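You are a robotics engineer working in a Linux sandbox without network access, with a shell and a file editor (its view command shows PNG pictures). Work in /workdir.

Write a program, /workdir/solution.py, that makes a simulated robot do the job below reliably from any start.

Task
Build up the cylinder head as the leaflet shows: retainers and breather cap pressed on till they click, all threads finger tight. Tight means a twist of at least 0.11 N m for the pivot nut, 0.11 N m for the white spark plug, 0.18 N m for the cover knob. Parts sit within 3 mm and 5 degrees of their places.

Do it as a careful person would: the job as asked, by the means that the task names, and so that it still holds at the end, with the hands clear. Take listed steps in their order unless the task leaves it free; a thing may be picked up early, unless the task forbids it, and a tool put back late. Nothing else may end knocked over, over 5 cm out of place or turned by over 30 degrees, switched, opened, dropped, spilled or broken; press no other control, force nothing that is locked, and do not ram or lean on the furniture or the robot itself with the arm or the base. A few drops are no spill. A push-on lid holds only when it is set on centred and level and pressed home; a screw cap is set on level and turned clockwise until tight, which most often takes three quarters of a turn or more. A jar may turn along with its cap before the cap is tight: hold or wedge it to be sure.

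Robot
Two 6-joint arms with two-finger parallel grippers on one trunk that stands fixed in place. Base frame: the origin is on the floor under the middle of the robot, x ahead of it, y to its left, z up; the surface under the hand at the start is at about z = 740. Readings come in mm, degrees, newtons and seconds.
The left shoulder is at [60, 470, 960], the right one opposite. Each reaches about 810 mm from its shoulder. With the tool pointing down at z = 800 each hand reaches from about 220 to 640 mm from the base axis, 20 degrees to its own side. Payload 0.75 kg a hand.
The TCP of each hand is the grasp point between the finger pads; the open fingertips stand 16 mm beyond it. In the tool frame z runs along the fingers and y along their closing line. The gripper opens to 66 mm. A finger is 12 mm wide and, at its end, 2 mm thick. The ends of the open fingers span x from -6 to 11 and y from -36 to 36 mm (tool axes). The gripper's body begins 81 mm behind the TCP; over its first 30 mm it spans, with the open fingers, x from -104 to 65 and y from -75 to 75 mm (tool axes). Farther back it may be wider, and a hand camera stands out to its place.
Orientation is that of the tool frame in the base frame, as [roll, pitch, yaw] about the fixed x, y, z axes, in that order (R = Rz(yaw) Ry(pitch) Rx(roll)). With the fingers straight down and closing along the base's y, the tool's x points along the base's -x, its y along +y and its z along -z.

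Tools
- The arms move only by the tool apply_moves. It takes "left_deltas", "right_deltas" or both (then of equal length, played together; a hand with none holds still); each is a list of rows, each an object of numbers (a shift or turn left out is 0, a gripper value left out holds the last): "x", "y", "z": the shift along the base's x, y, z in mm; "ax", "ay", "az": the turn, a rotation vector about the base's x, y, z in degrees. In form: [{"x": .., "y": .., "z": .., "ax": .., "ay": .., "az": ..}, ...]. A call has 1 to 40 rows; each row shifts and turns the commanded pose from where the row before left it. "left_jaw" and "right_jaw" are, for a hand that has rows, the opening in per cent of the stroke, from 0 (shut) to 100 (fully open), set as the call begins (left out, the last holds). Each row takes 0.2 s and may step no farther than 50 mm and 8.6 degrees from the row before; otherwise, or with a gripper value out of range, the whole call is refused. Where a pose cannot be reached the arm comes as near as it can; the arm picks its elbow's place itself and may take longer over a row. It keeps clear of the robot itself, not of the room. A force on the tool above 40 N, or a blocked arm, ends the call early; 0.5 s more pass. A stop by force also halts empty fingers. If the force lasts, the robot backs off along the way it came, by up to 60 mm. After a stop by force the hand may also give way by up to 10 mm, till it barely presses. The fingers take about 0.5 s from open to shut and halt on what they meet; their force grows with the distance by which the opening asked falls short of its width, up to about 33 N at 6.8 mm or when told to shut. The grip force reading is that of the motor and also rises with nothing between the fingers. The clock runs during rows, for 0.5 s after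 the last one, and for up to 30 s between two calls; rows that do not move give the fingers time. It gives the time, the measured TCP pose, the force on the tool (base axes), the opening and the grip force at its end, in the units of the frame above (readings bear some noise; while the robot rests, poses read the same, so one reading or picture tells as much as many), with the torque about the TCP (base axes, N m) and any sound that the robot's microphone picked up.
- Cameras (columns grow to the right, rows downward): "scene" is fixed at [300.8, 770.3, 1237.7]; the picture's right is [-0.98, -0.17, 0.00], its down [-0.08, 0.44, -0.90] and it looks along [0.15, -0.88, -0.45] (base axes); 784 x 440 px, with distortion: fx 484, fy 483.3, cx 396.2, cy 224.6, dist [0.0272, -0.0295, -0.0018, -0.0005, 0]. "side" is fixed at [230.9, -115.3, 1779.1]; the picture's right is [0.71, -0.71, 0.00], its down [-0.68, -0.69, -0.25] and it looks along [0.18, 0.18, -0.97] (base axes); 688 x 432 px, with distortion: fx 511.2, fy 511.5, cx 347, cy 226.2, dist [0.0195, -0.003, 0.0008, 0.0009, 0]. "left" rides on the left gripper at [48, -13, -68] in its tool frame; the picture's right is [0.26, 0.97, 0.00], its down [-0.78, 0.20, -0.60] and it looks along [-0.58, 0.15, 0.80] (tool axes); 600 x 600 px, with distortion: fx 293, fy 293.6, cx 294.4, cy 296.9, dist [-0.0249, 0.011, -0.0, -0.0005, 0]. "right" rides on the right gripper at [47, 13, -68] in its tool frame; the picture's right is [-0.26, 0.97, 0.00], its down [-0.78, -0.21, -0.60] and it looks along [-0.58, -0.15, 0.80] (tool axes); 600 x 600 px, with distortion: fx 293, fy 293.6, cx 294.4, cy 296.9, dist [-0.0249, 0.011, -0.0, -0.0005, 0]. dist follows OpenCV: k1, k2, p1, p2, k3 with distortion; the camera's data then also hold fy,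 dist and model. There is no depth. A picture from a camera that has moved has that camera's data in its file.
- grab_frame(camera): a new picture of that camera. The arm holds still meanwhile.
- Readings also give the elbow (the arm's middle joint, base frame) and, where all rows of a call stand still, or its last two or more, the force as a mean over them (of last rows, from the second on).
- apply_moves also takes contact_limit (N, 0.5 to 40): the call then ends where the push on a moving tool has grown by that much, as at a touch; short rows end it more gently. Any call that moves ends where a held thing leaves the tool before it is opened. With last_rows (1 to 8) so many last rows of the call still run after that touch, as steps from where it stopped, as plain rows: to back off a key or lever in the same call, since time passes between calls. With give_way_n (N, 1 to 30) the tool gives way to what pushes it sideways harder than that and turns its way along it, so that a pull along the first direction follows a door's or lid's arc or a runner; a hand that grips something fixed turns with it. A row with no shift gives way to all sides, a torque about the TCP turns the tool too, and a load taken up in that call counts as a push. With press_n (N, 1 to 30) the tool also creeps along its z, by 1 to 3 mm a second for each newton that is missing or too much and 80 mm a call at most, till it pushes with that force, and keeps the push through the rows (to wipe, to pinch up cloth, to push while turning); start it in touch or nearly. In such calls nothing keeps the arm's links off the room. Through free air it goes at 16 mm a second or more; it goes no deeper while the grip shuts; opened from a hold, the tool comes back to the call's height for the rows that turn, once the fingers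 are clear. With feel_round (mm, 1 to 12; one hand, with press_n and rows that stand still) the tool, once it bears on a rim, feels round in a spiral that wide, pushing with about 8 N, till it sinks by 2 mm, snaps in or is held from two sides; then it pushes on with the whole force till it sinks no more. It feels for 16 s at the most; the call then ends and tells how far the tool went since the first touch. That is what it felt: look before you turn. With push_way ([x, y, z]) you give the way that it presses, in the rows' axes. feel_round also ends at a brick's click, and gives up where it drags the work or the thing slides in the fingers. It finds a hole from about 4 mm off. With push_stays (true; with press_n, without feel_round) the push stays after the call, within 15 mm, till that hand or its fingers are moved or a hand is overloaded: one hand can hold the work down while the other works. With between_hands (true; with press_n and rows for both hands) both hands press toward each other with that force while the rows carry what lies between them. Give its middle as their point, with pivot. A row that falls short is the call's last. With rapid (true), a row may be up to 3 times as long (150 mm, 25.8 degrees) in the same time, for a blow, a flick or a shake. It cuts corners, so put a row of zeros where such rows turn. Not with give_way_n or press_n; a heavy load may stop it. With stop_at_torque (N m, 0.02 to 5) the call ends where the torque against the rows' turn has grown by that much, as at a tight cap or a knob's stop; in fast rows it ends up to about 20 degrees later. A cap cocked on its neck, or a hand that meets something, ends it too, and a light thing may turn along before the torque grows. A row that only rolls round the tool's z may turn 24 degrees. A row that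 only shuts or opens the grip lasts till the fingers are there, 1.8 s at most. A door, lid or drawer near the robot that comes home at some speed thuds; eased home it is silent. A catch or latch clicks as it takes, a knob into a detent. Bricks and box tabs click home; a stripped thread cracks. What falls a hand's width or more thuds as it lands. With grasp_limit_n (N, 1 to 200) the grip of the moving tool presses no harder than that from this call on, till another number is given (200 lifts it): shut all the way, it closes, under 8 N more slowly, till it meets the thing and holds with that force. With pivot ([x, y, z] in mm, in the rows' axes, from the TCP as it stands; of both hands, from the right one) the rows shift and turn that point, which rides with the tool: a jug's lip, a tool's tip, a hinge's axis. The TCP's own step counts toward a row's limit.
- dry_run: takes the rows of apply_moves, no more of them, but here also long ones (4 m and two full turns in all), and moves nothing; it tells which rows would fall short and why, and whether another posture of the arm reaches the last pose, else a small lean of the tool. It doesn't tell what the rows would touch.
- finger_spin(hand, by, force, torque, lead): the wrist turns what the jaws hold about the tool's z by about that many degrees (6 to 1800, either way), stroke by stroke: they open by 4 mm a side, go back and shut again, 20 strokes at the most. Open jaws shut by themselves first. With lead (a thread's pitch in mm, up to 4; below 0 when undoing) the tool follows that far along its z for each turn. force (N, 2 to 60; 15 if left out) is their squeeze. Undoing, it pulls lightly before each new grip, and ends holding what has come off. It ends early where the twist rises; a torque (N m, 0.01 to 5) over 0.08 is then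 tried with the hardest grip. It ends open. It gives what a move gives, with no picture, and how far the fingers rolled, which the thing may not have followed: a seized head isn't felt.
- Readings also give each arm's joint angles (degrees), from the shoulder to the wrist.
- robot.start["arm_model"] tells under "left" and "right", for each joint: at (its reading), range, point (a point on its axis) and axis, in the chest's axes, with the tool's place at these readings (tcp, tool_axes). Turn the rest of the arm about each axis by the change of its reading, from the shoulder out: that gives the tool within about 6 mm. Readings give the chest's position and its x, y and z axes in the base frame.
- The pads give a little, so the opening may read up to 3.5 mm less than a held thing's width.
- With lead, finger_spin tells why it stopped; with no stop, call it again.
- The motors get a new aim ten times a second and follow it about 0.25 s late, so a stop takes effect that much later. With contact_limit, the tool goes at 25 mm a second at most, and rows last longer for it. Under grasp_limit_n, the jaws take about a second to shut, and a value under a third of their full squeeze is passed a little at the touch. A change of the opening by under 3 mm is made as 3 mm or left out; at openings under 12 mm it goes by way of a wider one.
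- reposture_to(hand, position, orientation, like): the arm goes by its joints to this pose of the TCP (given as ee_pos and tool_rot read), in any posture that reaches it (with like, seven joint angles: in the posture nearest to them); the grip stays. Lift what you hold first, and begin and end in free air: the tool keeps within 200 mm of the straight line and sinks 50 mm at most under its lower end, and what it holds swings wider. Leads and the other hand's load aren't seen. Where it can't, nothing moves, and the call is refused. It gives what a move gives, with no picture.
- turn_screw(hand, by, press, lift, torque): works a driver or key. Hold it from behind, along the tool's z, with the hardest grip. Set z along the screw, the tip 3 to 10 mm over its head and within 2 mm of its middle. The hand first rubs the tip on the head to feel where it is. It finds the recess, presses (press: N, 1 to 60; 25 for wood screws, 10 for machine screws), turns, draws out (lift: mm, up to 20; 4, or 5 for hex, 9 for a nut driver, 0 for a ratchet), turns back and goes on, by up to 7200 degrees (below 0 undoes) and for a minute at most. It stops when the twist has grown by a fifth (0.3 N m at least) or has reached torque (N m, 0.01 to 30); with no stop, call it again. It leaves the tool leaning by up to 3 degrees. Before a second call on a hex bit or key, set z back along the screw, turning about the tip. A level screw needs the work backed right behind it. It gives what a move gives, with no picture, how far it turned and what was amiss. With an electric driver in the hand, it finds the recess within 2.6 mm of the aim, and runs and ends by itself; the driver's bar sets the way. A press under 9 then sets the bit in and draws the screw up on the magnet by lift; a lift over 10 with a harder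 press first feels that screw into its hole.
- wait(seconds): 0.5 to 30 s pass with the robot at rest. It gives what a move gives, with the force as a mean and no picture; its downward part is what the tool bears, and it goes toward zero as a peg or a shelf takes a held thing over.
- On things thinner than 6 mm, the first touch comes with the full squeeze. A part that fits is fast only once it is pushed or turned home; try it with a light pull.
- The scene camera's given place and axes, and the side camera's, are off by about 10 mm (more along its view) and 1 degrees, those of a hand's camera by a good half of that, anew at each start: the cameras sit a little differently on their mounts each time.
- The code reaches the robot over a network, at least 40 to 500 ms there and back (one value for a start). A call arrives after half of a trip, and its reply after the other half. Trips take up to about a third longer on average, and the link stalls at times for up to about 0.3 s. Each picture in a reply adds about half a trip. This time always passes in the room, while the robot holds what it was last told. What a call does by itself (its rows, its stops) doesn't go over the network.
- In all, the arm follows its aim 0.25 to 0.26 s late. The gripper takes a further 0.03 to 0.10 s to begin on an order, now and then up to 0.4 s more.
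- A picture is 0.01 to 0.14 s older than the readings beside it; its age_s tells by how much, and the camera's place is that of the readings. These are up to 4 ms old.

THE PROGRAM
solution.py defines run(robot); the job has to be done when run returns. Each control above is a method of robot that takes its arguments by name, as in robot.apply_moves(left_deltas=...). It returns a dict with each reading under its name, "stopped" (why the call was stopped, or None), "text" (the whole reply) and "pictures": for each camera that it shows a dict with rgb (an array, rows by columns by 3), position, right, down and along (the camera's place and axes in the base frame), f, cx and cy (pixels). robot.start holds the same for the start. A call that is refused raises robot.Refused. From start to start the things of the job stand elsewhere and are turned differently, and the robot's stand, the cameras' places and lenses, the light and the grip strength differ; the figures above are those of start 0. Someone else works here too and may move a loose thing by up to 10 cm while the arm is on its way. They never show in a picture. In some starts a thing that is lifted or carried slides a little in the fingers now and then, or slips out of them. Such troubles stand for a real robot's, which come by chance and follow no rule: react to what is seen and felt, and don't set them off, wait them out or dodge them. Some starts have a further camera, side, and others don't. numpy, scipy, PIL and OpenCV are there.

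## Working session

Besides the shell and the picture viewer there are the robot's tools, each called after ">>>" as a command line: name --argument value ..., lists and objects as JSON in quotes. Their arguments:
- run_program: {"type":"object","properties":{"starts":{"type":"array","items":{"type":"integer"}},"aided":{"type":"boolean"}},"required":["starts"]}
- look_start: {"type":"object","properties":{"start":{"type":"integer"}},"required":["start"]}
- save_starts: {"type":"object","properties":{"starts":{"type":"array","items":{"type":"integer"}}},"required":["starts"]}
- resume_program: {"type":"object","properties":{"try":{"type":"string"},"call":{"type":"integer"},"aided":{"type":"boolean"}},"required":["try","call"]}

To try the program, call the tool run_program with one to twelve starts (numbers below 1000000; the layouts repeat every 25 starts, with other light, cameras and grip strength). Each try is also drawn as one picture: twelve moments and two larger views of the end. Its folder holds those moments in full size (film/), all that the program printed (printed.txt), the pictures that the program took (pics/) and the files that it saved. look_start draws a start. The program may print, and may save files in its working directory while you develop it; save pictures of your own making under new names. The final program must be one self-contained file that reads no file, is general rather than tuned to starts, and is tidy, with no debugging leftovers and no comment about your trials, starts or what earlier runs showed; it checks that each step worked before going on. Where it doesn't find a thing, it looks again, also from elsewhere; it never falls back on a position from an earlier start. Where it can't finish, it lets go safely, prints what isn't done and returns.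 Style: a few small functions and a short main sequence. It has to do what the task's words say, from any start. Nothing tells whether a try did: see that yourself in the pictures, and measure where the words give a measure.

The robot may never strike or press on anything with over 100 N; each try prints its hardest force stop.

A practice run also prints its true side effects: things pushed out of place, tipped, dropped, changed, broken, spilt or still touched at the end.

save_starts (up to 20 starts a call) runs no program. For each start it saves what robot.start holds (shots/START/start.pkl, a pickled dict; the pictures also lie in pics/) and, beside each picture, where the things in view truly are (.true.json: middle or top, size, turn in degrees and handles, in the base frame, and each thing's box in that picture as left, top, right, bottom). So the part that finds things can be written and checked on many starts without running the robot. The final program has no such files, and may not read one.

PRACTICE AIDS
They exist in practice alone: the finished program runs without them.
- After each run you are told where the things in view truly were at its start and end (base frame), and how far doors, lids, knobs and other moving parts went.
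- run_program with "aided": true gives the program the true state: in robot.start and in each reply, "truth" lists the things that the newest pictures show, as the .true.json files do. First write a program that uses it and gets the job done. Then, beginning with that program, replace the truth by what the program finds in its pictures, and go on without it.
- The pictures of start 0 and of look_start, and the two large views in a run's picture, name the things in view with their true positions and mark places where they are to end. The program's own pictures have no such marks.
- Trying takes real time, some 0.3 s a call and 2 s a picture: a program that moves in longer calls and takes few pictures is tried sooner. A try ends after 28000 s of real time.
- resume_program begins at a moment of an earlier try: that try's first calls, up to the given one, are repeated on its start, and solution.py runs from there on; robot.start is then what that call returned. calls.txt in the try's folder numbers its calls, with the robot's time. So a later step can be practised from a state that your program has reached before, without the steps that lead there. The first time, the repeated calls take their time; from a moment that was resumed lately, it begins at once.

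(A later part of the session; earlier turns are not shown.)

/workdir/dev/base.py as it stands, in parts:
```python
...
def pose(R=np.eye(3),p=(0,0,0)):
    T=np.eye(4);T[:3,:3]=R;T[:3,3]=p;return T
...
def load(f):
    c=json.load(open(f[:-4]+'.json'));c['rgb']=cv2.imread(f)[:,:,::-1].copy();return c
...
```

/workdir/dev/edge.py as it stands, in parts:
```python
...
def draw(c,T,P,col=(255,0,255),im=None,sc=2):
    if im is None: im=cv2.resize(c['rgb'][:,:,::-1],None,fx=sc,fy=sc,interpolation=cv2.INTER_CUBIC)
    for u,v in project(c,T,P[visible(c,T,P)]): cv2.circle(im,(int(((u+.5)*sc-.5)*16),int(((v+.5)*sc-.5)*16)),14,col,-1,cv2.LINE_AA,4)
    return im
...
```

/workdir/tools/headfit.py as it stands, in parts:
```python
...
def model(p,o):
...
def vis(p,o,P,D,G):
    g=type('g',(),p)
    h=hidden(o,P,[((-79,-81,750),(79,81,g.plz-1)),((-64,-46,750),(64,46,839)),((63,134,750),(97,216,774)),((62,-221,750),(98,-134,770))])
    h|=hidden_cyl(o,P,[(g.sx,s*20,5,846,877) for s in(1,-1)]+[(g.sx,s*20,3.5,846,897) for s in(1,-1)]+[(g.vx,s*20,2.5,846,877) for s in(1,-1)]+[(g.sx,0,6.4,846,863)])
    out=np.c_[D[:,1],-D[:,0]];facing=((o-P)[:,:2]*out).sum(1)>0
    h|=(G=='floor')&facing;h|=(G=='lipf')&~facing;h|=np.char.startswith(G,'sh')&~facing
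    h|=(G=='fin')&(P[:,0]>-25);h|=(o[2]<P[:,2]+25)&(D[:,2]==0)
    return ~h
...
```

```bash
cd /workdir; for f in headfit headfit2 track armfit2 fing0 mont lay; do echo "### $f"; cat tools/$f.py; done; python -c "
import pickle;p=pickle.load(open('v/head2.pkl','rb'));print(type(p));q=p if isinstance(p,dict) else p[0];print({k:round(float(v),2) for k,v in q.items()})"
```

```text
### headfit
import sys,os; sys.path.insert(0,'/workdir/tools')
from matfit import *
par.update(px=-53,pz=847,pro=12,pri=7.5,pzi=846,sx=20,sy=20,sr=5.5,sz=879,tr=4,vx=-3,vr=3,br=7,bz=868,bri=3.2,bzi=865,ox=43,orr=4,oz=844.5,fz=850,fsx=98,fsy=94,fr=14,lz=855,lsx=76,lsy=72,lr=5,floor=846,tx=-1,tsx=142,tsy=104,trr=16,tz=841,plz=762,plsx=160,plsy=164,plr=5,
  h1x=80,h1y=175,h1z=776,h1sx=34,h1sy=84,h2x=80,h2y=-177.5,h2z=772,h2sx=38,h2sy=89,h3x=15,h3y=-165,h3z=762,h3s=34,h2a=-150,h2ar=7.5,h2b=-205,h2br=4,h3r=5,gr=6,losx=80,losy=76,lor=7,loz=850)
def model(p,o):
    g=type('g',(),p);L={}
    for k,(x,y,r) in enumerate(((-125,150,g.r1),(-125,200,g.r1),(-65,150,g.r2),(-65,200,g.r2),(g.nx1,g.ny,g.r3),(g.nx2,g.ny,g.r3))): L[f'w_c{k}']=circle(x,y,750,r)
    L['w_r1']=rr(g.rx,150,750,g.rsx,g.rsy,5,(68,26,5));L['w_r2']=rr(g.rx,200,750,g.rsx,g.rsy,5,(68,26,5))
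    L['w_head']=rr(g.hx,0,750,g.hsx,g.hsy,5,(168,172,5));L['w_cov']=rr(g.cx,g.cy,750,g.csx,g.csy,5,(106,102,5))
    L['board']=rr((g.bx0+g.bx1)/2,(g.by0+g.by1)/2,750,g.bx1-g.bx0,g.by1-g.by0,0,(310,714,0),8)
    L['plugo']=circle(g.px,0,g.pz,g.pro);L['plugi']=circle(g.px,0,g.pzi,g.pri,16)
    for s in(1,-1):
        L[f'stud{s}']=sil(o,g.sx,s*g.sy,g.sr,850,876,8);L[f'thr{s}']=sil(o,g.sx,s*g.sy,g.tr,882,894,4);L[f'stem{s}']=sil(o,g.vx,s*g.sy,g.vr,857,875,5)
        L[f'rod{s}']=circle(g.ox,s*g.sy,g.oz,g.orr,12)
        L[f'sh{s}']=circle(g.sx,s*g.sy,g.sz,g.tr,12)
    L['boss']=sil(o,g.sx,0,g.br,849,865,5);L['bosst']=circle(g.sx,0,g.bz,g.br,12);L['bossi']=circle(g.sx,0,g.bzi,g.bri,10)
    L['flange']=rr(g.sx,0,g.fz,g.fsx,g.fsy,g.fr,(98,94,14));L['lipi']=rr(g.sx,0,g.lz,g.lsx,g.lsy,g.lr,(76,72,5));L['floor']=rr(g.sx,0,g.floor,g.lsx,g.lsy,g.lr,(76,72,5))
    L['lipo']=rr(g.sx,0,g.lz,g.losx,g.losy,g.lor,(80,76,7));L['lipf']=rr(g.sx,0,g.loz,g.losx,g.losy,g.lor,(80,76,7))
    L['fin']=rr(g.tx,0,g.tz,g.tsx,g.tsy,g.trr,(142,104,16));L['plate']=rr(g.hx,0,g.plz,g.plsx,g.plsy,g.plr,(160,164,5))
    L['h1']=rr(g.h1x,g.h1y,g.h1z,g.h1sx,g.h1sy,4,(34,84,4));L['h2']=rr(g.h2x,g.h2y,g.h2z,g.h2sx,g.h2sy,4,(38,89,4));L['h3']=rr(g.h3x,g.h3y,g.h3z,g.h3s,g.h3s,4,(34,34,4))
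    L['h2a']=circle(g.h2x,g.h2a,g.h2z,g.h2ar,16);L['h2b']=circle(g.h2x,g.h2b,g.h2z,g.h2br,12);L['h3h']=circle(g.h3x,g.h3y,g.h3z,g.h3r,12)
    G=np.concatenate([[k]*len(v[0]) for k,v in L.items()])
    return np.vstack([v[0] for v in L.values()]),np.vstack([v[1] for v in L.values()]),np.char.startswith(G,'w_'),G
def vis(p,o,P,D,G):
    g=type('g',(),p)
    h=hidden(o,P,[((-79,-81,750),(79,81,g.plz-1)),((-64,-46,750),(64,46,839)),((63,134,750),(97,216,774)),((62,-221,750),(98,-134,770))])
    h|=hidden_cyl(o,P,[(g.sx,s*20,5,846,877) for s in(1,-1)]+[(g.sx,s*20,3.5,846,897) for s in(1,-1)]+[(g.vx,s*20,2.5,846,877) for s in(1,-1)]+[(g.sx,0,6.4,846,863)])
    out=np.c_[D[:,1],-D[:,0]];facing=((o-P)[:,:2]*out).sum(1)>0
    h|=(G=='floor')&facing;h|=(G=='lipf')&~facing;h|=np.char.startswith(G,'sh')&~facing
    h|=(G=='fin')&(P[:,0]>-25);h|=(o[2]<P[:,2]+25)&(D[:,2]==0)
    return ~h
if __name__=='__main__':
    Ts=pickle.load(open('v/Ts.pkl','rb'));Ms=[finger_mask(c,0) for c in C]
    mat='bx0 bx1 by0 by1 r1 r2 r3 nx1 nx2 ny rsx rsy rx hsx hsy cx cy csx csy'.split()
    keep=[i for i,f in enumerate(fs) if not any(k in f[-14:] for k in('101','085','062','071'))]
    C,Ts,Ms,fs=[[a[i] for i in keep] for a in(C,Ts,Ms,fs)]
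    def vmat(p,o,P,D,G): return vis(p,o,P,D,G)&(P[:,2]==750)
    par,Ts,st=joint(C,Ts,Ms,par,model,vmat,mat,((20,8),(15,5),(10,3),(6,2),(4,1.2)))
    print({k:round(float(par[k]),1) for k in mat})
    par,Ts,st=joint(C,Ts,Ms,par,model,vis,[k for k in par if k not in('hx',)],((10,4),(8,3),(6,2),(4,1.5),(3,1),(3,.8)),pw=.3)
    print({k:round(float(v),1) for k,v in par.items()});print({str(k):tuple(map(float,v)) for k,v in st.items()})
    pickle.dump((par,Ts,fs),open('v/head.pkl','wb'))
    ims=[]
    for k in('034','036','054','048'):
        i=[i for i,f in enumerate(fs) if k in f[-14:]][0];T=Ts[i];u,v=project(C[i],T,[0,0,860])[0].astype(int)
        P,D,R,G=model(par,T[:3,3]);im=draw(C[i],T,P[vis(par,T[:3,3],P,D,G)],sc=3)
        ims.append(im[3*(v-140):3*(v+110),3*(u-125):3*(u+125)][::-1,::-1])
    cv2.imwrite('v/a.png',np.vstack([np.hstack(ims[:2]),np.hstack(ims[2:])]))
### headfit2
import sys,os; sys.path.insert(0,'/workdir/tools')
from headfit import *
par,Ts,fs=pickle.load(open('v/head.pkl','rb'));C=[load(f) for f in fs];Ms=[finger_mask(c,0) for c in C]
par.update(tr=4,vr=3,vx=-4.5,sz=879,pz=846.5,pro=12,pzi=845.5,pri=7.3,plz=762,plsx=160,plsy=164,plr=6,losx=79.5,losy=75.5,lor=10,loz=848,lsx=75.5,lsy=71.5,lr=7.7,fr=19)
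par,Ts,st=joint(C,Ts,Ms,par,model,vis,[k for k in par if k not in('hx',)],((4,1.5),(3,1.2),(3,1),(3,.7),(3,.6)),pw=2)
print({k:round(float(v),1) for k,v in par.items()});print({str(k):tuple(map(float,v)) for k,v in st.items()})
pickle.dump((par,Ts,fs),open('v/head2.pkl','wb'))
ims=[]
for k in('034','036','054','048'):
    i=[i for i,f in enumerate(fs) if k in f[-14:]][0];T=Ts[i];u,v=project(C[i],T,[0,0,860])[0].astype(int)
    P,D,R,G=model(par,T[:3,3]);im=draw(C[i],T,P[vis(par,T[:3,3],P,D,G)],sc=3)
    ims.append(im[3*(v-140):3*(v+110),3*(u-125):3*(u+125)][::-1,::-1])
cv2.imwrite('v/a.png',np.vstack([np.hstack(ims[:2]),np.hstack(ims[2:])]))
### track
import sys,os,glob; sys.path.insert(0,'/workdir/tools')
from headfit import model,vis
from edge import *
par=pickle.load(open('v/head2.pkl','rb'))[0]
M=pickle.load(open('v/mount.pkl','rb'))
def shiftsearch(c,T,P,D,R,W=30):
    uv,n=proj2(c,T,P,D);s,r=responses(c,uv,n,R,int(W*1.5)+2);r=np.minimum(r,12);r=ndimage.gaussian_filter1d(ndimage.maximum_filter1d(r,5,axis=1),3,axis=1);r-=r.mean(1,keepdims=True)
    g=np.arange(-W,W+1,1.5);d=np.stack(np.meshgrid(g,g),-1).reshape(-1,2)
    i=np.round((d@n.T-s[0])*2).astype(int);sc=r[np.arange(len(r)),i].sum(1);du=d[sc.argmax()]
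    dist=np.median(apply(inv(T),P)[:,2])
    return nudge(T,A([-du[0]*dist/c['f'],-du[1]*dist/c['f'],0,0,0,0]))
def track(c,T,W=30):
    m=finger_mask(c,0)
    for k in range(2):
        P,D,R,G=model(par,T[:3,3]);ok=visible(c,T,P,m)&vis(par,T[:3,3],P,D,G)&(G!='lipo')&(G!='lipf')
        if ok.sum()<30: return T,0,0
        P,D,R=P[ok],D[ok],R[ok]
        if k==0:
            T=shiftsearch(c,T,P,D,R,W);T,q=fitcam(c,T,P,D,R,((16,7),(10,4),(6,2)),prior=3e-2)
        else: T,q=fitcam(c,T,P,D,R,((5,1.5),(3,.8)),prior=1e-2)
    return T,q,ok.sum()
if __name__=='__main__':
    from scipy.optimize import least_squares
    out={}
    for d in sorted(glob.glob('runs/005_*')):
        L=pickle.load(open(d+'/log.pkl','rb'));H=pickle.load(open(d+'/info.pkl','rb'))[0];G=[e for e in L if e['name']=='grab_frame']
        fs=[f for f in sorted(glob.glob(d+'/pics/*.png')) if '000_' not in f];assert len(fs)==len(G)
        for h in('left','right'):
            D=[]
            for f,e in zip(fs,G):
                if h not in f[-10:]: continue
                c=load(f);Tc=ortho(campose(c));T,q,n=track(c,pose(p=-H)@Tc)
                D.append(dict(f=f,T=pose(p=H)@T,Tc=Tc,q=ik(h,Tc@inv(M[h]),joints(h,e['last'])),good=q,n=n,gap=e['last'][h+'_finger_gap'],H=H))
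            out[d,h]=D
    pickle.dump(out,open('v/calib.pkl','wb'))
### armfit2
import sys,glob; sys.path.insert(0,'/workdir/dev')
from edge import *
from scipy.optimize import least_squares
out=pickle.load(open('v/calib.pkl','rb'));M=pickle.load(open('v/mount.pkl','rb'));X_={}
for (d,h),D in out.items():
    D=[e for e in D if e['good']>.72 and e['n']>100]
    def res(x):
        o=[]
        for e in D:
            Tt=fk(h,e['q']+x[6:12])@nudge(M[h],x[:6]);o.append(np.r_[(e['T']-Tt)[:3,3],3*rvec(e['T'][:3,:3]@Tt[:3,:3].T)])
        return np.r_[np.ravel(o),.1*x[:3],.5*x[3:6],.3*x[6:]]
    s=least_squares(res,np.zeros(12),loss='soft_l1');r=s.fun[:-12].reshape(-1,6);X_[d,h]=s.x
    print(d[9:],h[0],len(D),'/',len(out[d,h]),'mount',s.x[:6].round(1),'dq',s.x[6:].round(1),'rms',np.sqrt((r**2).mean(0)).round(1),'max',np.abs(r).max().round(1))
pickle.dump(X_,open('v/handeye.pkl','wb'))
### fing0
import sys,glob; sys.path.insert(0,'/workdir/dev')
from edge import *
np.set_printoptions(suppress=True,linewidth=200,precision=2)
c=load('runs/004_start11/pics/108_left.png')
st=pickle.load(open('shots/11/start.pkl','rb'))
M={}
for h in('left','right'):
    Ms=[]
    for s in range(25):
        st=pickle.load(open(f'shots/{s}/start.pkl','rb'));Ms.append(inv(pose(rpy(st[h+'_tool_rot']),st[h+'_ee_pos']))@campose(st['pictures'][h]))
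    M[h]=ortho(np.mean(Ms,0));print(h,M[h].round(4).tolist())
pickle.dump(M,open('v/mount.pkl','wb'))
T=nudge(M['left'],A([9.84,-4.84,1.3,0.04,-0.24,-0.55]));print(T[:3,3])
def canon(uv,s,g):
    d=rays(c,T,[uv])[0]*[1,s,1];o=T[:3,3]*[1,s,1]-[0,g/2,0];return o,d
for name,obs in(('near',(((153,234),-1,66.1),((373,286),1,66.1),((212,248),-1,32.9),((322,274),1,32.9))),('far',(((156,266),-1,66.1),((362,307),1,66.1),((212,279),-1,32.9),((314,299),1,32.9)))):
    o,d=zip(*[canon(*a) for a in obs]);p=triang(o,d);print(name,p,[round(np.linalg.norm(np.cross(p-a,b)),2) for a,b in zip(o,d)])
for name,obs in(('faredge',(((156,266),(0,530),-1,66.1),((362,307),(398,599),1,66.1),((212,279),(43,599),-1,32.9),((314,299),(328,599),1,32.9))),('outer',(((153,234),(0,255),-1,66.1),((373,286),(553,413),1,66.1),((212,248),(0,313),-1,32.9),((322,274),(521,431),1,32.9)))):
    N=[];b=[]
    for u,v,s,g in obs:
        o,d=canon(u,s,g);n=unit(np.cross(d,canon(v,s,g)[1]));N.append(n);b.append(n@o)
    N=A(N);b=A(b)
    for z in(16,0,-20,-40): x,r,*_=np.linalg.lstsq(N[:,:2],b-N[:,2]*z,rcond=None);print(name,z,x,r)
### mont
import sys,cv2,numpy as np,os
# usage: mont.py out cols scale [rot] files...
out,cols,sc=sys.argv[1],int(sys.argv[2]),float(sys.argv[3]); fs=sys.argv[4:]
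rot=False
if fs[0]=='rot': rot=True; fs=fs[1:]
ims=[]
for f in fs:
    im=cv2.imread(f)
    if rot: im=im[::-1,::-1].copy()
    im=cv2.resize(im,None,fx=sc,fy=sc,interpolation=cv2.INTER_CUBIC if sc>1 else cv2.INTER_AREA)
    cv2.putText(im,os.path.basename(f)[:-4],(4,14),0,0.5,(0,255,255),1); ims.append(im)
H=max(i.shape[0] for i in ims);W=max(i.shape[1] for i in ims)
rows=(len(ims)+cols-1)//cols
M=np.zeros((rows*H,cols*W,3),np.uint8)
for k,im in enumerate(ims): M[k//cols*H:k//cols*H+im.shape[0],k%cols*W:k%cols*W+im.shape[1]]=im
cv2.imwrite(out,M)
### lay
import pickle, json, glob, numpy as np
for s in range(25):
    st=pickle.load(open(f'shots/{s}/start.pkl','rb'))
    th={}
    for f in glob.glob(f'shots/{s}/pics/*.true.json'):
        for t in json.load(open(f))['things']:
            th[(t['name'],tuple(t['centre']))]=t
    print('==',s,list(st['pictures']),st['chest position'],st['left_ee_pos'],st['right_ee_pos'], 'scene',st['pictures']['scene']['position'], st['pictures']['scene']['rgb'].shape)
    print('   '+'; '.join(f"{k[0].split()[-1]} {int(k[1][0])},{int(k[1][1])},{int(k[1][2])} y{int(t['yaw'])} t{t['tilt']}" for k,t in sorted(th.items())))
<class 'tuple'>
{'bx0': -184.6, 'bx1': 124.34, 'by0': -360.53, 'by1': 360.54, 'r1': 13.94, 'r2': 13.91, 'r3': 11.78, 'nx1': -124.73, 'nx2': -65.01, 'ny': 270.15, 'rsx': 66.77, 'rsy': 25.27, 'rx': 3.54, 'hx': 0.0, 'hsx': 167.18, 'hsy': 172.17, 'cx': -15.26, 'cy': -285.78, 'csx': 107.21, 'csy': 104.23, 'px': -54.24, 'pz': 847.88, 'pro': 11.6, 'pri': 7.93, 'pzi': 848.05, 'sx': 18.13, 'sy': 20.16, 'sr': 5.49, 'sz': 877.82, 'tr': 3.77, 'vx': -3.83, 'vr': 2.59, 'br': 7.39, 'bz': 867.72, 'bri': 3.11, 'bzi': 865.69, 'ox': 42.44, 'orr': 3.62, 'oz': 844.72, 'fz': 848.16, 'fsx': 97.92, 'fsy': 93.88, 'fr': 18.68, 'lz': 854.14, 'lsx':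 77.23, 'lsy': 71.46, 'lr': 7.39, 'floor': 845.08, 'tx': -0.19, 'tsx': 141.59, 'tsy': 100.37, 'trr': 18.47, 'tz': 839.98, 'plz': 760.92, 'plsx': 159.2, 'plsy': 163.44, 'plr': 4.81, 'h1x': 80.35, 'h1y': 175.75, 'h1z': 779.45, 'h1sx': 32.67, 'h1sy': 82.64, 'h2x': 82.69, 'h2y': -176.46, 'h2z': 771.14, 'h2sx': 39.72, 'h2sy': 90.89, 'h3x': 18.28, 'h3y': -165.81, 'h3z': 761.26, 'h3s': 34.43, 'h2a': -150.74, 'h2ar': 7.18, 'h2b': -206.02, 'h2br': 3.1, 'h3r': 4.71, 'gr': 6.0, 'losx': 77.66, 'losy': 71.62, 'lor': 6.83, 'loz': 846.92}
```

View /workdir/start0/pics/000_scene.png

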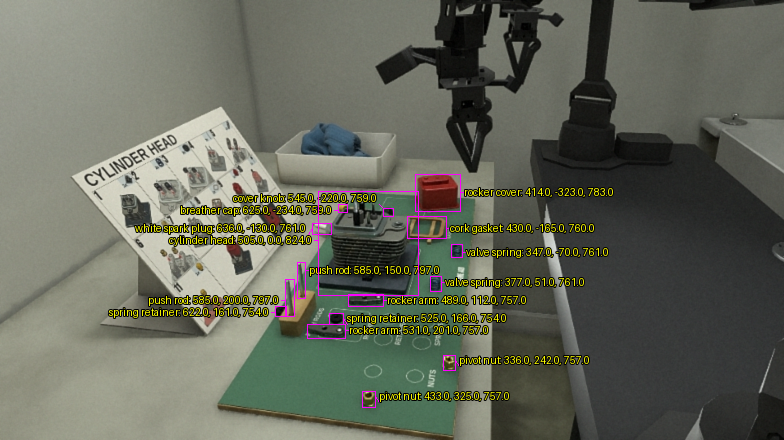

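View /workdir/start0/pics/000_left.png

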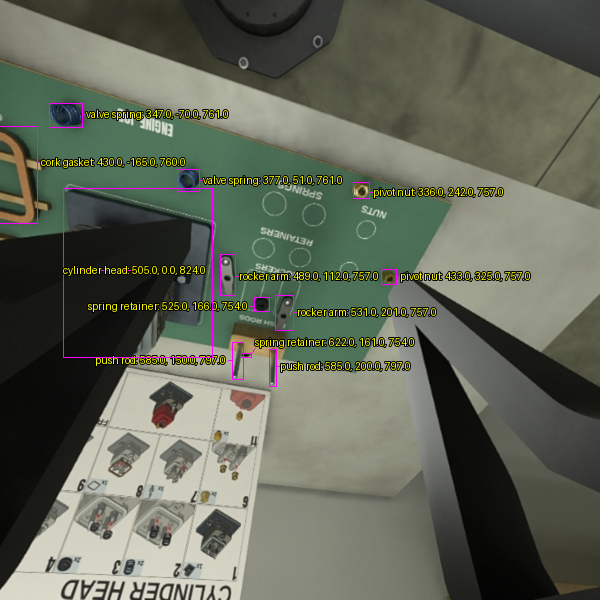

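```bash
cd /workdir; python tools/lay.py | head -120
```

```text
== 0 ['scene', 'right', 'left', 'side'] [0.0, 0.2, 960.2] [322.9, 145.0, 1035.8] [261.0, -125.4, 1097.4] scene [ 300.8  770.3 1237.7] (440, 784, 3)
   cap 625,-234,759 y-119 t90; gasket 430,-165,760 y-90 t0; knob 545,-220,759 y-65 t81; head 505,0,824 y-90 t0; nut 336,242,757 y-148 t0; nut 433,325,757 y11 t0; rod 585,150,797 y-90 t0; rod 585,200,797 y-90 t0; arm 489,112,757 y104 t0; arm 531,201,757 y89 t0; cover 414,-323,783 y-71 t0; retainer 525,166,754 y105 t0; retainer 622,161,754 y93 t0; spring 347,-70,761 y-115 t0; spring 377,51,761 y42 t0; plug 636,-130,761 y70 t90
== 1 ['scene', 'right', 'left', 'side'] [0.0, 0.0, 960.0] [280.9, 67.3, 1043.7] [354.7, -321.0, 1103.8] scene [ 348.3  709.2 1118.8] (440, 784, 3)
   cap 454,-262,759 y-102 t90; gasket 380,-315,760 y-90 t0; knob 581,-227,755 y-4 t71; head 455,-150,824 y-90 t0; nut 360,220,750 y-87 t43; nut 416,175,757 y-73 t0; rod 535,0,797 y-90 t0; rod 535,50,797 y-90 t0; arm 480,33,757 y-19 t0; arm 574,-28,757 y-156 t0; cover 503,-463,783 y162 t0; retainer 348,-178,754 y-79 t0; retainer 472,-38,754 y139 t0; spring 342,-79,761 y-61 t0; spring 383,8,761 y124 t0; plug 514,-264,761 y-52 t90
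== 2 ['scene', 'right', 'left', 'side'] [-0.0, -0.1, 959.9] [348.2, 55.7, 998.3] [356.2, -268.8, 1045.8] scene [ 300.3  664.6 1076.1] (440, 784, 3)
   cap 580,-147,759 y-73 t89; gasket 380,-365,760 y-90 t0; knob 590,-274,755 y-8 t71; head 455,-200,824 y-90 t0; nut 328,151,757 y143 t0; nut 362,159,757 y-85 t0; rod 535,-50,797 y-90 t0; rod 535,0,797 y-90 t0; arm 308,-217,757 y149 t0; arm 485,1,757 y177 t0; cover 473,-508,783 y-73 t0; retainer 437,-49,754 y28 t0; retainer 439,-90,754 y-21 t0; spring 291,-74,761 y-88 t0; spring 330,0,761 y-90 t0; plug 597,-358,750 y-14 t90
== 3 ['scene', 'right', 'left', 'side'] [0.0, -0.0, 960.0] [281.9, 215.3, 1129.7] [347.4, -52.4, 998.3] scene [ 194.5 1265.4 1241.1] (440, 784, 3)
   cap 553,64,749 y-2 t90; gasket 330,-65,760 y-90 t0; knob 536,-147,753 y-127 t90; head 405,100,824 y-90 t0; nut 375,358,757 y21 t0; nut 462,412,757 y70 t0; rod 485,250,797 y-90 t0; rod 485,300,797 y-90 t0; arm 370,252,757 y-163 t0; arm 533,294,756 y-118 t23; cover 338,-186,783 y1 t0; retainer 258,97,754 y1 t0; retainer 452,244,754 y-170 t0; spring 275,22,761 y-178 t0; spring 290,207,761 y69 t0; plug 541,-4,751 y-5 t90
== 4 ['scene', 'right', 'left', 'side'] [-0.1, 0.0, 960.0] [351.0, 33.2, 997.1] [336.2, -248.7, 1042.2] scene [ 723.6  950.6 1279. ] (440, 784, 3)
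   cap 507,-287,760 y-57 t90; gasket 430,-315,760 y-90 t0; knob 612,-217,762 y-36 t105; head 505,-150,824 y-90 t0; nut 384,175,757 y-26 t0; nut 451,100,757 y-114 t0; rod 585,0,797 y-90 t0; rod 585,50,797 y-90 t0; arm 475,-33,757 y89 t0; arm 549,68,757 y162 t0; cover 482,-499,783 y75 t0; retainer 380,-147,754 y97 t0; retainer 615,12,754 y79 t0; spring 359,-83,761 y-116 t0; spring 415,68,761 y-159 t0; plug 618,-317,761 y-173 t90
== 5 ['scene', 'right', 'left', 'side'] [-0.0, -0.2, 959.9] [352.4, 20.0, 998.4] [298.0, -190.6, 1099.2] scene [-9.0000e-01  9.1300e+02  1.3323e+03] (440, 784, 3)
   cap 499,-318,759 y45 t90; gasket 380,-315,760 y-90 t0; knob 570,-155,753 y123 t90; head 455,-150,824 y-90 t0; nut 403,156,757 y140 t0; nut 418,123,757 y-176 t0; rod 535,0,797 y-90 t0; rod 535,50,797 y-90 t0; arm 408,-35,757 y-64 t0; arm 503,31,757 y-169 t0; cover 486,-468,783 y-97 t0; retainer 294,-180,754 y-37 t0; retainer 370,69,754 y6 t0; spring 294,-51,761 y-25 t0; spring 407,13,761 y42 t0; plug 608,-311,750 y-25 t90
== 6 ['scene', 'right', 'left', 'side'] [0.0, 0.1, 960.1] [288.6, 9.6, 1030.2] [417.4, -320.9, 1020.9] scene [ 119.6  578.1 1253.8] (440, 784, 3)
   cap 612,-194,749 y111 t90; gasket 380,-315,760 y-90 t0; knob 577,-362,753 y-145 t90; head 455,-150,824 y-90 t0; nut 347,173,757 y26 t0; nut 444,152,757 y34 t0; rod 535,0,797 y-90 t0; rod 535,50,797 y-90 t0; arm 302,-129,757 y38 t0; arm 492,2,757 y178 t0; cover 432,-504,783 y125 t0; retainer 380,-10,754 y-123 t0; retainer 585,-57,750 y-154 t50; spring 302,-197,761 y3 t0; spring 308,-74,761 y-48 t0; plug 594,-272,753 y-91 t83
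== 7 ['scene', 'right', 'left', 'side'] [0.1, -0.0, 959.9] [281.6, 66.1, 1072.5] [362.6, -206.0, 1000.3] scene [ 344.2  716.7 1296.6] (440, 784, 3)
   cap 603,-240,749 y-64 t90; gasket 380,-265,760 y-90 t0; knob 628,-143,749 y-146 t81; head 455,-100,824 y-90 t0; nut 356,198,757 y-72 t0; nut 370,257,757 y8 t0; rod 535,50,797 y-90 t0; rod 535,100,797 y-90 t0; arm 289,103,757 y-167 t0; arm 493,75,757 y168 t0; cover 549,-433,782 y-178 t9; retainer 400,24,754 y31 t0; retainer 433,93,754 y-66 t0; spring 294,-28,761 y38 t0; spring 447,46,761 y-151 t0; plug 534,-215,761 y77 t90
== 8 ['scene', 'right', 'left', 'side'] [-0.0, -0.2, 960.1] [323.6, 141.8, 999.8] [331.2, -121.1, 1032.5] scene [ 174.2  729.2 1275.3] (440, 784, 3)
   cap 603,-134,749 y155 t90; gasket 380,-215,760 y-90 t0; knob 569,-275,753 y166 t90; head 455,-50,824 y-90 t0; nut 333,296,757 y54 t0; nut 362,189,757 y89 t0; rod 535,100,797 y-90 t0; rod 535,150,797 y-90 t0; arm 397,134,757 y92 t0; arm 589,47,754 y45 t21; cover 420,-395,783 y-25 t0; retainer 342,-105,754 y134 t0; retainer 570,120,754 y-110 t0; spring 295,100,761 y135 t0; spring 388,86,761 y115 t0; plug 498,-193,763 y-10 t81
== 9 ['scene', 'right', 'left', 'side'] [-0.2, -0.0, 960.1] [334.4, 707.0, 1041.5] [269.0, -105.5, 1074.4] scene [-384.4 -448.3 1288.2] (440, 784, 3)
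   cap 562,-150,759 y58 t90; gasket 380,-215,760 y-90 t0; knob 603,-208,749 y18 t80; head 455,-50,824 y-90 t0; nut 321,290,757 y126 t0; nut 536,211,757 y-52 t0; rod 535,100,797 y-90 t0; rod 535,150,797 y-90 t0; arm 392,100,757 y159 t0; arm 460,89,757 y11 t0; cover 421,-353,783 y167 t0; retainer 345,-39,754 y12 t0; retainer 375,160,754 y114 t0; spring 308,81,761 y-2 t0; spring 564,75,761 y-135 t0; plug 508,-267,761 y176 t90
== 10 ['scene', 'right', 'left', 'side'] [0.1, 0.1, 960.0] [277.1, 84.9, 1073.9] [323.9, -141.6, 1000.2] scene [-201.6  542.5 1262.6] (440, 784, 3)
   cap 457,-184,759 y-96 t90; gasket 380,-215,760 y-90 t0; knob 635,-28,749 y-165 t81; head 455,-50,824 y-90 t0; nut 303,291,757 y-61 t0; nut 345,240,757 y163 t0; rod 535,100,797 y-90 t0; rod 535,150,797 y-90 t0; arm 322,-48,757 y-141 t0; arm 447,169,757 y-149 t0; cover 431,-381,783 y127 t0; retainer 308,-139,754 y18 t0; retainer 455,82,754 y50 t0; spring 348,126,761 y-17 t0; spring 574,94,761 y75 t0; plug 696,-319,750 y59 t90
== 11 ['scene', 'right', 'left', 'side'] [-0.1, 0.0, 960.1] [350.2, 38.5, 997.1] [329.3, -317.5, 1079.6] scene [-150.8  487.6 1235.2] (440, 784, 3)
   cap 426,-408,759 y-53 t90; gasket 330,-365,760 y-90 t0; knob 550,-351,749 y15 t80; head 405,-200,824 y-90 t0; nut 362,66,757 y84 t0; nut 387,147,757 y45 t0; rod 485,-50,797 y-90 t0; rod 485,0,797 y-90 t0; arm 372,-14,757 y74 t0; arm 443,9,757 y38 t0; cover 474,-520,783 y115 t0; retainer 287,-249,754 y-178 t0; retainer 340,-79,754 y22 t0; spring 299,-95,761 y-171 t0; spring 473,-83,761 y131 t0; plug 550,-207,750 y48 t99
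== 12 ['scene', 'right', 'left', 'side'] [-0.0, 0.0, 960.1] [286.1, 42.1, 1061.7] [367.1, -336.5, 1083.8] scene [ 246.2 1006.1 1298.4] (440, 784, 3)
   cap 576,-292,759 y36 t90; gasket 380,-315,760 y-90 t0; knob 632,-127,749 y154 t81; head 455,-150,824 y-90 t0; nut 304,153,757 y-18 t0; nut 488,124,757 y-161 t0; rod 535,0,797 y-90 t0; rod 535,50,797 y-90 t0; arm 459,0,757 y-90 t0; arm 473,48,757 y-84 t0; cover 575,-450,783 y33 t0; retainer 331,-192,754 y111 t0; retainer 393,-19,754 y-163 t0; spring 326,-32,761 y-94 t0; spring 330,50,761 y-90 t0; plug 579,-330,761 y165 t90
== 13 ['scene', 'right', 'left', 'side'] [-0.1, -0.2, 960.1] [300.4, 188.6, 1118.0] [341.3, -83.8, 998.0] scene [  50.7  834.1 1219.5] (440, 784, 3)
   cap 480,-165,759 y167 t90; gasket 380,-115,760 y-90 t0; knob 620,83,749 y-6 t80; head 455,50,824 y-90 t0; nut 353,367,757 y-179 t0; nut 419,441,747 y-144 t180; rod 535,200,797 y-90 t0; rod 535,250,797 y-90 t0; arm 319,79,757 y-129 t0; arm 459,250,757 y-90 t0; cover 393,-263,783 y140 t0; retainer 412,206,754 y-127 t0; retainer 572,192,754 y-140 t0; spring 301,190,761 y-31 t0; spring 481,214,761 y-46 t0; plug 607,-124,750 y-27 t90
== 14 ['scene', 'right', 'left', 'side'] [-0.0, 0.0, 960.1] [350.1, 40.8, 997.3] [329.0, -258.2, 1078.5] scene [ 441.5  668.9 1252.8] (440, 784, 3)
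   cap 501,-323,759 y-171 t90; gasket 380,-315,760 y-90 t0; knob 569,-306,759 y-152 t81; head 455,-150,824 y-90 t0; nut 296,121,757 y34 t0; nut 427,183,757 y-85 t0; rod 535,0,797 y-90 t0; rod 535,50,797 y-90 t0; arm 459,50,757 y-90 t0; arm 481,-9,757 y-52 t0; cover 548,-473,783 y-138 t0; retainer 321,-185,754 y-138 t0; retainer 553,-41,754 y38 t0; spring 323,-18,761 y-160 t0; spring 417,-42,761 y-144 t0; plug 610,-221,750 y-143 t90
== 15 ['scene', 'right', 'left', 'side'] [0.1, 0.0, 960.0] [324.3, 140.7, 1050.1] [399.7, -224.1, 999.5] scene [ 230.2  713.9 1301.3] (440, 784, 3)
   cap 602,21,749 y55 t90; gasket 380,-215,760 y-90 t0; knob 586,-43,755 y18 t71; head 455,-50,824 y-90 t0; nut 336,220,757 y111 t0; nut 530,266,757 y135 t0; rod 535,100,797 y-90 t0; rod 535,150,797 y-90 t0; arm 412,144,757 y0 t0; arm 585,148,756 y107 t19; cover 529,-374,783 y-64 t0; retainer 354,162,754 y37 t0; retainer 423,59,754 y-59 t0; spring 307,-30,761 y28 t0; spring 318,44,761 y153 t0; plug 453,-171,761 y-4 t90
== 16 ['scene', 'right', 'left', 'side'] [-0.1, -0.0, 960.0] [332.5, 119.8, 999.2] [261.1, -125.8, 1078.1] scene [  76.6  771.2 1228.2] (440, 784, 3)
   cap 483,-186,759 y-92 t90; gasket 380,-215,760 y-90 t0; knob 589,-137,755 y-51 t71; head 455,-50,824 y-90 t0; nut 346,307,757 y66 t0; nut 443,262,757 y133 t0; rod 535,100,797 y-90 t0; rod 535,150,797 y-90 t0; arm 383,161,757 y-2 t0; arm 587,133,755 y-55 t20; cover 575,-334,783 y179 t0; retainer 417,105,754 y83 t0; retainer 535,63,754 y172 t0; spring 310,-21,761 y-108 t0; spring 317,37,761 y-137 t0; plug 503,-240,761 y162 t90
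== 17 ['scene', 'right', 'left', 'side'] [0.0, -0.0, 959.9] [371.4, 373.4, 1043.8] [350.5, -21.4, 997.3] scene [ 128.  1213.5 1268.4] (440, 784, 3)
   cap 548,-13,749 y-12 t90; gasket 330,-65,760 y-90 t0; knob 417,-82,765 y-110 t92; head 405,100,824 y-90 t0; nut 446,386,757 y-108 t0; nut 498,376,757 y-77 t0; rod 485,250,797 y-90 t0; rod 485,300,797 y-90 t0; arm 382,233,757 y158 t0; arm 535,311,755 y58 t21; cover 324,-201,783 y-24 t0; retainer 338,215,754 y174 t0; retainer 510,191,754 y73 t0; spring 317,266,761 y71 t0; spring 554,256,749 y-88 t90; plug 523,-50,761 y-179 t90
== 18 ['scene', 'right', 'left', 'side'] [0.1, -0.1, 960.0] [377.7, 177.7, 1000.0] [334.9, -110.8, 999.0] scene [  14.7 1059.4 1435.1] (440, 784, 3)
   cap 572,-183,759 y150 t90; gasket 380,-165,760 y-90 t0; knob 564,24,760 y-30 t100; head 455,0,824 y-90 t0; nut 429,352,757 y-164 t0; nut 495,246,757 y148 t0; rod 535,150,797 y-90 t0; rod 535,200,797 y-90 t0; arm 382,211,757 y135 t0; arm 599,192,749 y-84 t90; cover 405,-346,783 y174 t0; retainer 289,15,754 y50 t0; retainer 584,108,750 y-71 t60; spring 356,159,761 y-161 t0; spring 410,110,761 y-21 t0; plug 497,-218,761 y156 t90
== 19 ['scene', 'right', 'left', 'side'] [0.3, -0.0, 960.1] [407.8, 567.3, 983.4] [354.3, -376.5, 1100.5] scene [  91.3  958.9 1222. ] (440, 784, 3)
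   cap 571,-200,759 y-7 t90; gasket 380,-415,760 y-90 t0; knob 492,-380,765 y76 t91; head 455,-250,824 y-90 t0; nut 330,107,757 y6 t0; nut 362,101,757 y-110 t0; rod 535,-100,797 y-90 t0; rod 535,-50,797 y-90 t0; arm 488,-117,757 y171 t0; arm 589,-58,751 y-180 t43; cover 438,-557,783 y79 t0; retainer 371,-40,754 y-26 t0; retainer 460,-32,754 y89 t0; spring 304,-128,761 y136 t0; spring 313,-244,761 y44 t0; plug 597,-298,750 y180 t90
== 20 ['scene', 'right', 'left', 'side'] [-0.3, -0.1, 960.1] [288.8, 6.4, 1059.6] [399.2, -358.2, 1105.5] scene [ 192.   533.4 1192.3] (440, 784, 3)
   cap 499,-336,760 y-156 t90; gasket 380,-365,760 y-90 t0; knob 632,-296,749 y-115 t80; head 455,-200,824 y-90 t0; nut 446,53,757 y61 t0; nut 537,70,757 y-40 t0; rod 535,-50,797 y-90 t0; rod 535,0,797 y-90 t0; arm 306,-197,757 y-8 t0; arm 348,-192,757 y11 t0; cover 393,-489,783 y-104 t0; retainer 417,-47,754 y55 t0; retainer 470,-71,754 y-48 t0; spring 330,0,761 y-90 t0; spring 340,-113,761 y81 t0; plug 611,-342,751 y-86 t101
== 21 ['scene', 'right', 'left', 'side'] [0.0, 0.1, 960.1] [330.2, 127.0, 999.6] [368.7, -196.0, 1032.7] scene [ 396.8  626.6 1288.3] (440, 784, 3)
   cap 511,-212,759 y155 t90; gasket 330,-265,760 y-90 t0; knob 489,-342,759 y-13 t80; head 405,-100,824 y-90 t0; nut 362,138,757 y59 t0; nut 505,159,757 y-110 t0; rod 485,50,797 y-90 t0; rod 485,100,797 y-90 t0; arm 276,-112,757 y-157 t0; arm 385,50,757 y-162 t0; cover 381,-458,783 y-29 t0; retainer 439,24,754 y114 t0; retainer 520,35,754 y-1 t0; spring 298,88,761 y150 t0; spring 512,111,761 y-86 t0; plug 426,-317,762 y160 t85
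== 22 ['scene', 'right', 'left', 'side'] [0.0, -0.2, 959.9] [343.7, 82.2, 1039.1] [296.1, -194.1, 1111.4] scene [-240.4  414.5 1189.1] (440, 784, 3)
   cap 602,-282,749 y-84 t90; gasket 380,-315,760 y-90 t0; knob 500,-353,765 y-65 t91; head 455,-150,824 y-90 t0; nut 389,109,757 y-88 t0; nut 517,153,757 y14 t0; rod 535,0,797 y-90 t0; rod 535,50,797 y-90 t0; arm 451,8,757 y-70 t0; arm 578,-35,757 y-139 t0; cover 577,-452,783 y-73 t0; retainer 452,57,754 y-63 t0; retainer 579,59,754 y114 t0; spring 326,-105,761 y77 t0; spring 332,19,761 y-11 t0; plug 584,-124,756 y104 t76
== 23 ['scene', 'right', 'left', 'side'] [0.2, -0.1, 959.9] [298.3, 191.9, 1082.5] [348.5, -48.6, 998.0] scene [  48.7  814.8 1149.4] (440, 784, 3)
   cap 574,77,759 y-172 t90; gasket 380,-115,760 y-90 t0; knob 477,-85,759 y82 t81; head 455,50,824 y-90 t0; nut 352,296,757 y-47 t0; nut 362,378,757 y-173 t0; rod 535,200,797 y-90 t0; rod 535,250,797 y-90 t0; arm 459,200,757 y-90 t0; arm 597,272,749 y-88 t90; cover 341,-234,783 y7 t0; retainer 304,10,754 y31 t0; retainer 388,162,754 y-105 t0; spring 307,124,761 y26 t0; spring 401,259,761 y112 t0; plug 610,-175,750 y-42 t91
== 24 ['scene', 'right', 'left', 'side'] [0.1, 0.2, 959.9] [348.9, 54.8, 1023.1] [357.4, -216.3, 1064.8] scene [ 650.7  650.6 1229.6] (440, 784, 3)
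   cap 575,-328,759 y-127 t90; gasket 380,-315,760 y-90 t0; knob 621,-281,749 y13 t80; head 455,-150,824 y-90 t0; nut 305,235,748 y1 t90; nut 541,155,757 y-5 t0; rod 535,0,797 y-90 t0; rod 535,50,797 y-90 t0; arm 468,52,757 y69 t0; arm 491,-25,757 y44 t0; cover 506,-466,783 y75 t0; retainer 327,-130,754 y-116 t0; retainer 390,50,754 y-90 t0; spring 327,-50,761 y-39 t0; spring 609,35,749 y-95 t90; plug 495,-260,761 y88 t90
```

```bash
cd /workdir; python -c "
import pickle,numpy as np
out=pickle.load(open('v/calib.pkl','rb'))
for k,D in out.items(): print(k[0][9:],k[1],[(round(float(e['good']),2),int(e['n'])) for e in D])
"; ls runs/005_start30/pics/*.png | head -40 | xargs -n1 basename | tr '\n' ' '; python tools/mont.py v/a.png 3 0.75 rot $(ls runs/005_start30/pics/*left.png | sed -n '2p;4p;8p') $(ls runs/005_start7/pics/*right.png | sed -n '2p;5p;9p')
```

```text
start1 left [(0.96, 379), (0.9, 206), (0.55, 587), (0.93, 332), (0.96, 348), (0.93, 514), (0.97, 224), (0.93, 1013), (0.9, 349)]
start1 right [(0.84, 314), (0.87, 747), (0.8, 138), (0.8, 308), (0.94, 299), (0.9, 360), (0.78, 225), (0.91, 769), (0.83, 390), (0.91, 610), (0.89, 818), (0.94, 903), (0.89, 579), (0.91, 812)]
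start13 left [(0.98, 367), (0.96, 231), (0.88, 631), (0.97, 338), (0.92, 479), (0.78, 452), (0.93, 405), (0.95, 407), (0.94, 405), (0.95, 408), (0.95, 410), (0.93, 828), (0.89, 656), (0.91, 876)]
start13 right [(0.86, 336), (0.89, 825), (0.86, 163), (0.83, 336), (0.82, 398), (0.89, 452), (0.75, 217), (0.91, 856), (0.84, 409), (0.93, 670), (0.9, 630), (0.87, 949)]
start21 left [(0.93, 437), (0.94, 237), (0.68, 778), (0.92, 386), (0.73, 600), (0.8, 700), (0.79, 704), (0.92, 1041), (0.86, 434), (0.82, 716), (0.61, 668)]
start21 right [(0.86, 349), (0.89, 842), (0.85, 167), (0.87, 340), (0.86, 333), (0.87, 373), (0.82, 232), (0.89, 908), (0.86, 381), (0.95, 636), (0.89, 814), (0.9, 886), (0.88, 586), (0.91, 892)]
start3 left [(0.97, 400), (0.93, 236), (0.84, 623), (0.98, 347), (0.86, 425), (0.94, 323), (0.96, 338), (0.97, 336), (0.97, 341), (0.92, 556), (0.52, 846), (0.9, 784), (0.63, 595), (0.94, 914)]
start3 right [(0.87, 332), (0.87, 714), (0.87, 194), (0.8, 309), (0.84, 503), (0.9, 633), (0.69, 169), (0.93, 737), (0.87, 420), (0.95, 648), (0.93, 655)]
start30 left [(0.3, 374), (0.39, 221), (0.45, 878), (0.21, 307), (0.29, 512), (0.44, 856), (0.39, 251), (0.5, 864), (0.45, 363)]
start30 right [(0.29, 320), (0.54, 837), (0.92, 155), (0.83, 327), (0.46, 323), (0.48, 323), (0.81, 253), (0.66, 891), (0.85, 375), (0.52, 603), (0.37, 904), (0.46, 929), (0.38, 569), (0.67, 886)]
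start7 left [(0.93, 380), (0.86, 242), (0.7, 763), (0.97, 347), (0.9, 484), (0.88, 622), (0.91, 591), (0.91, 837), (0.9, 382), (0.92, 683)]
start7 right [(0.95, 367), (0.87, 837), (0.81, 263), (0.91, 349), (0.9, 458), (0.9, 457), (0.93, 255), (0.92, 826), (0.93, 436), (0.62, 681), (0.53, 873), (0.94, 919), (0.83, 645), (0.89, 958)]
000_left.png 000_right.png 000_scene.png 000_side.png 005_left.png 007_left.png 010_left.png 012_left.png 015_left.png 017_left.png 019_left.png 022_left.png 025_left.png 028_right.png 031_right.png 034_right.png 036_right.png 039_right.png 041_right.png 043_right.png 046_right.png 048_right.png 051_right.png 053_right.png 056_right.png 058_right.png 061_right.png 
```

View /workdir/v/a.png

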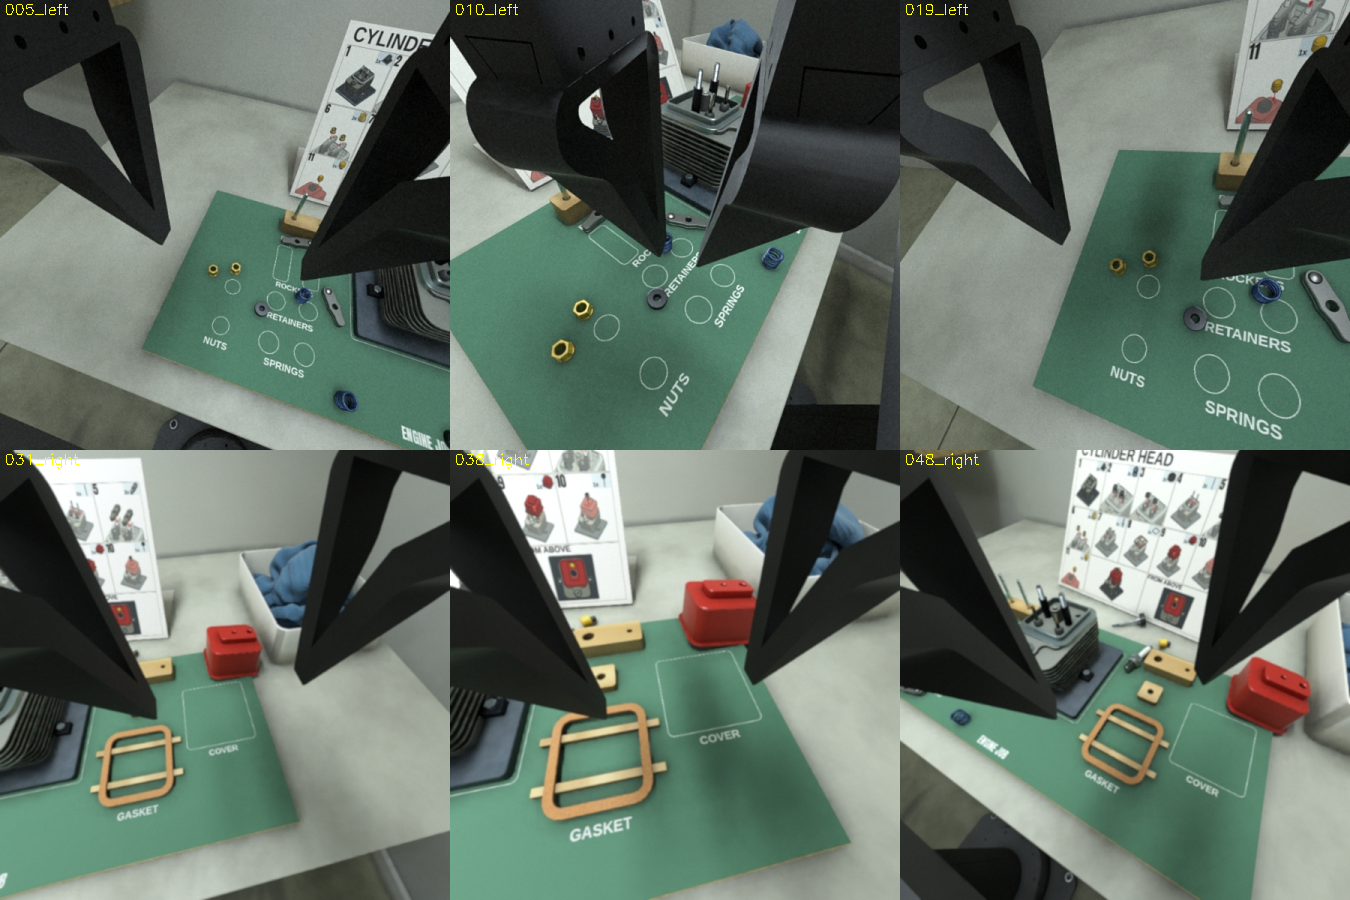

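```bash
cd /workdir; cat > /tmp/t.py <<'E'
import sys; sys.path.insert(0,'/workdir/tools')
from track import *
out=pickle.load(open('v/calib.pkl','rb'));ims=[]
for h,i in(('left',0),('left',2),('right',1)):
    e=out['runs/005_start30',h][i];c=load(e['f']);print(e['H'])
    T=pose(p=-e['H'])@e['Tc'];P,D,R,G=model(par,T[:3,3]);im=draw(c,T,P[vis(par,T[:3,3],P,D,G)],sc=1)
    ims.append(im[::-1,::-1])
cv2.imwrite('v/a.png',np.hstack(ims))
E
python /tmp/t.py
```

```text
[ 455. -150.    0.]
[ 455. -150.    0.]
[ 455. -150.    0.]
```

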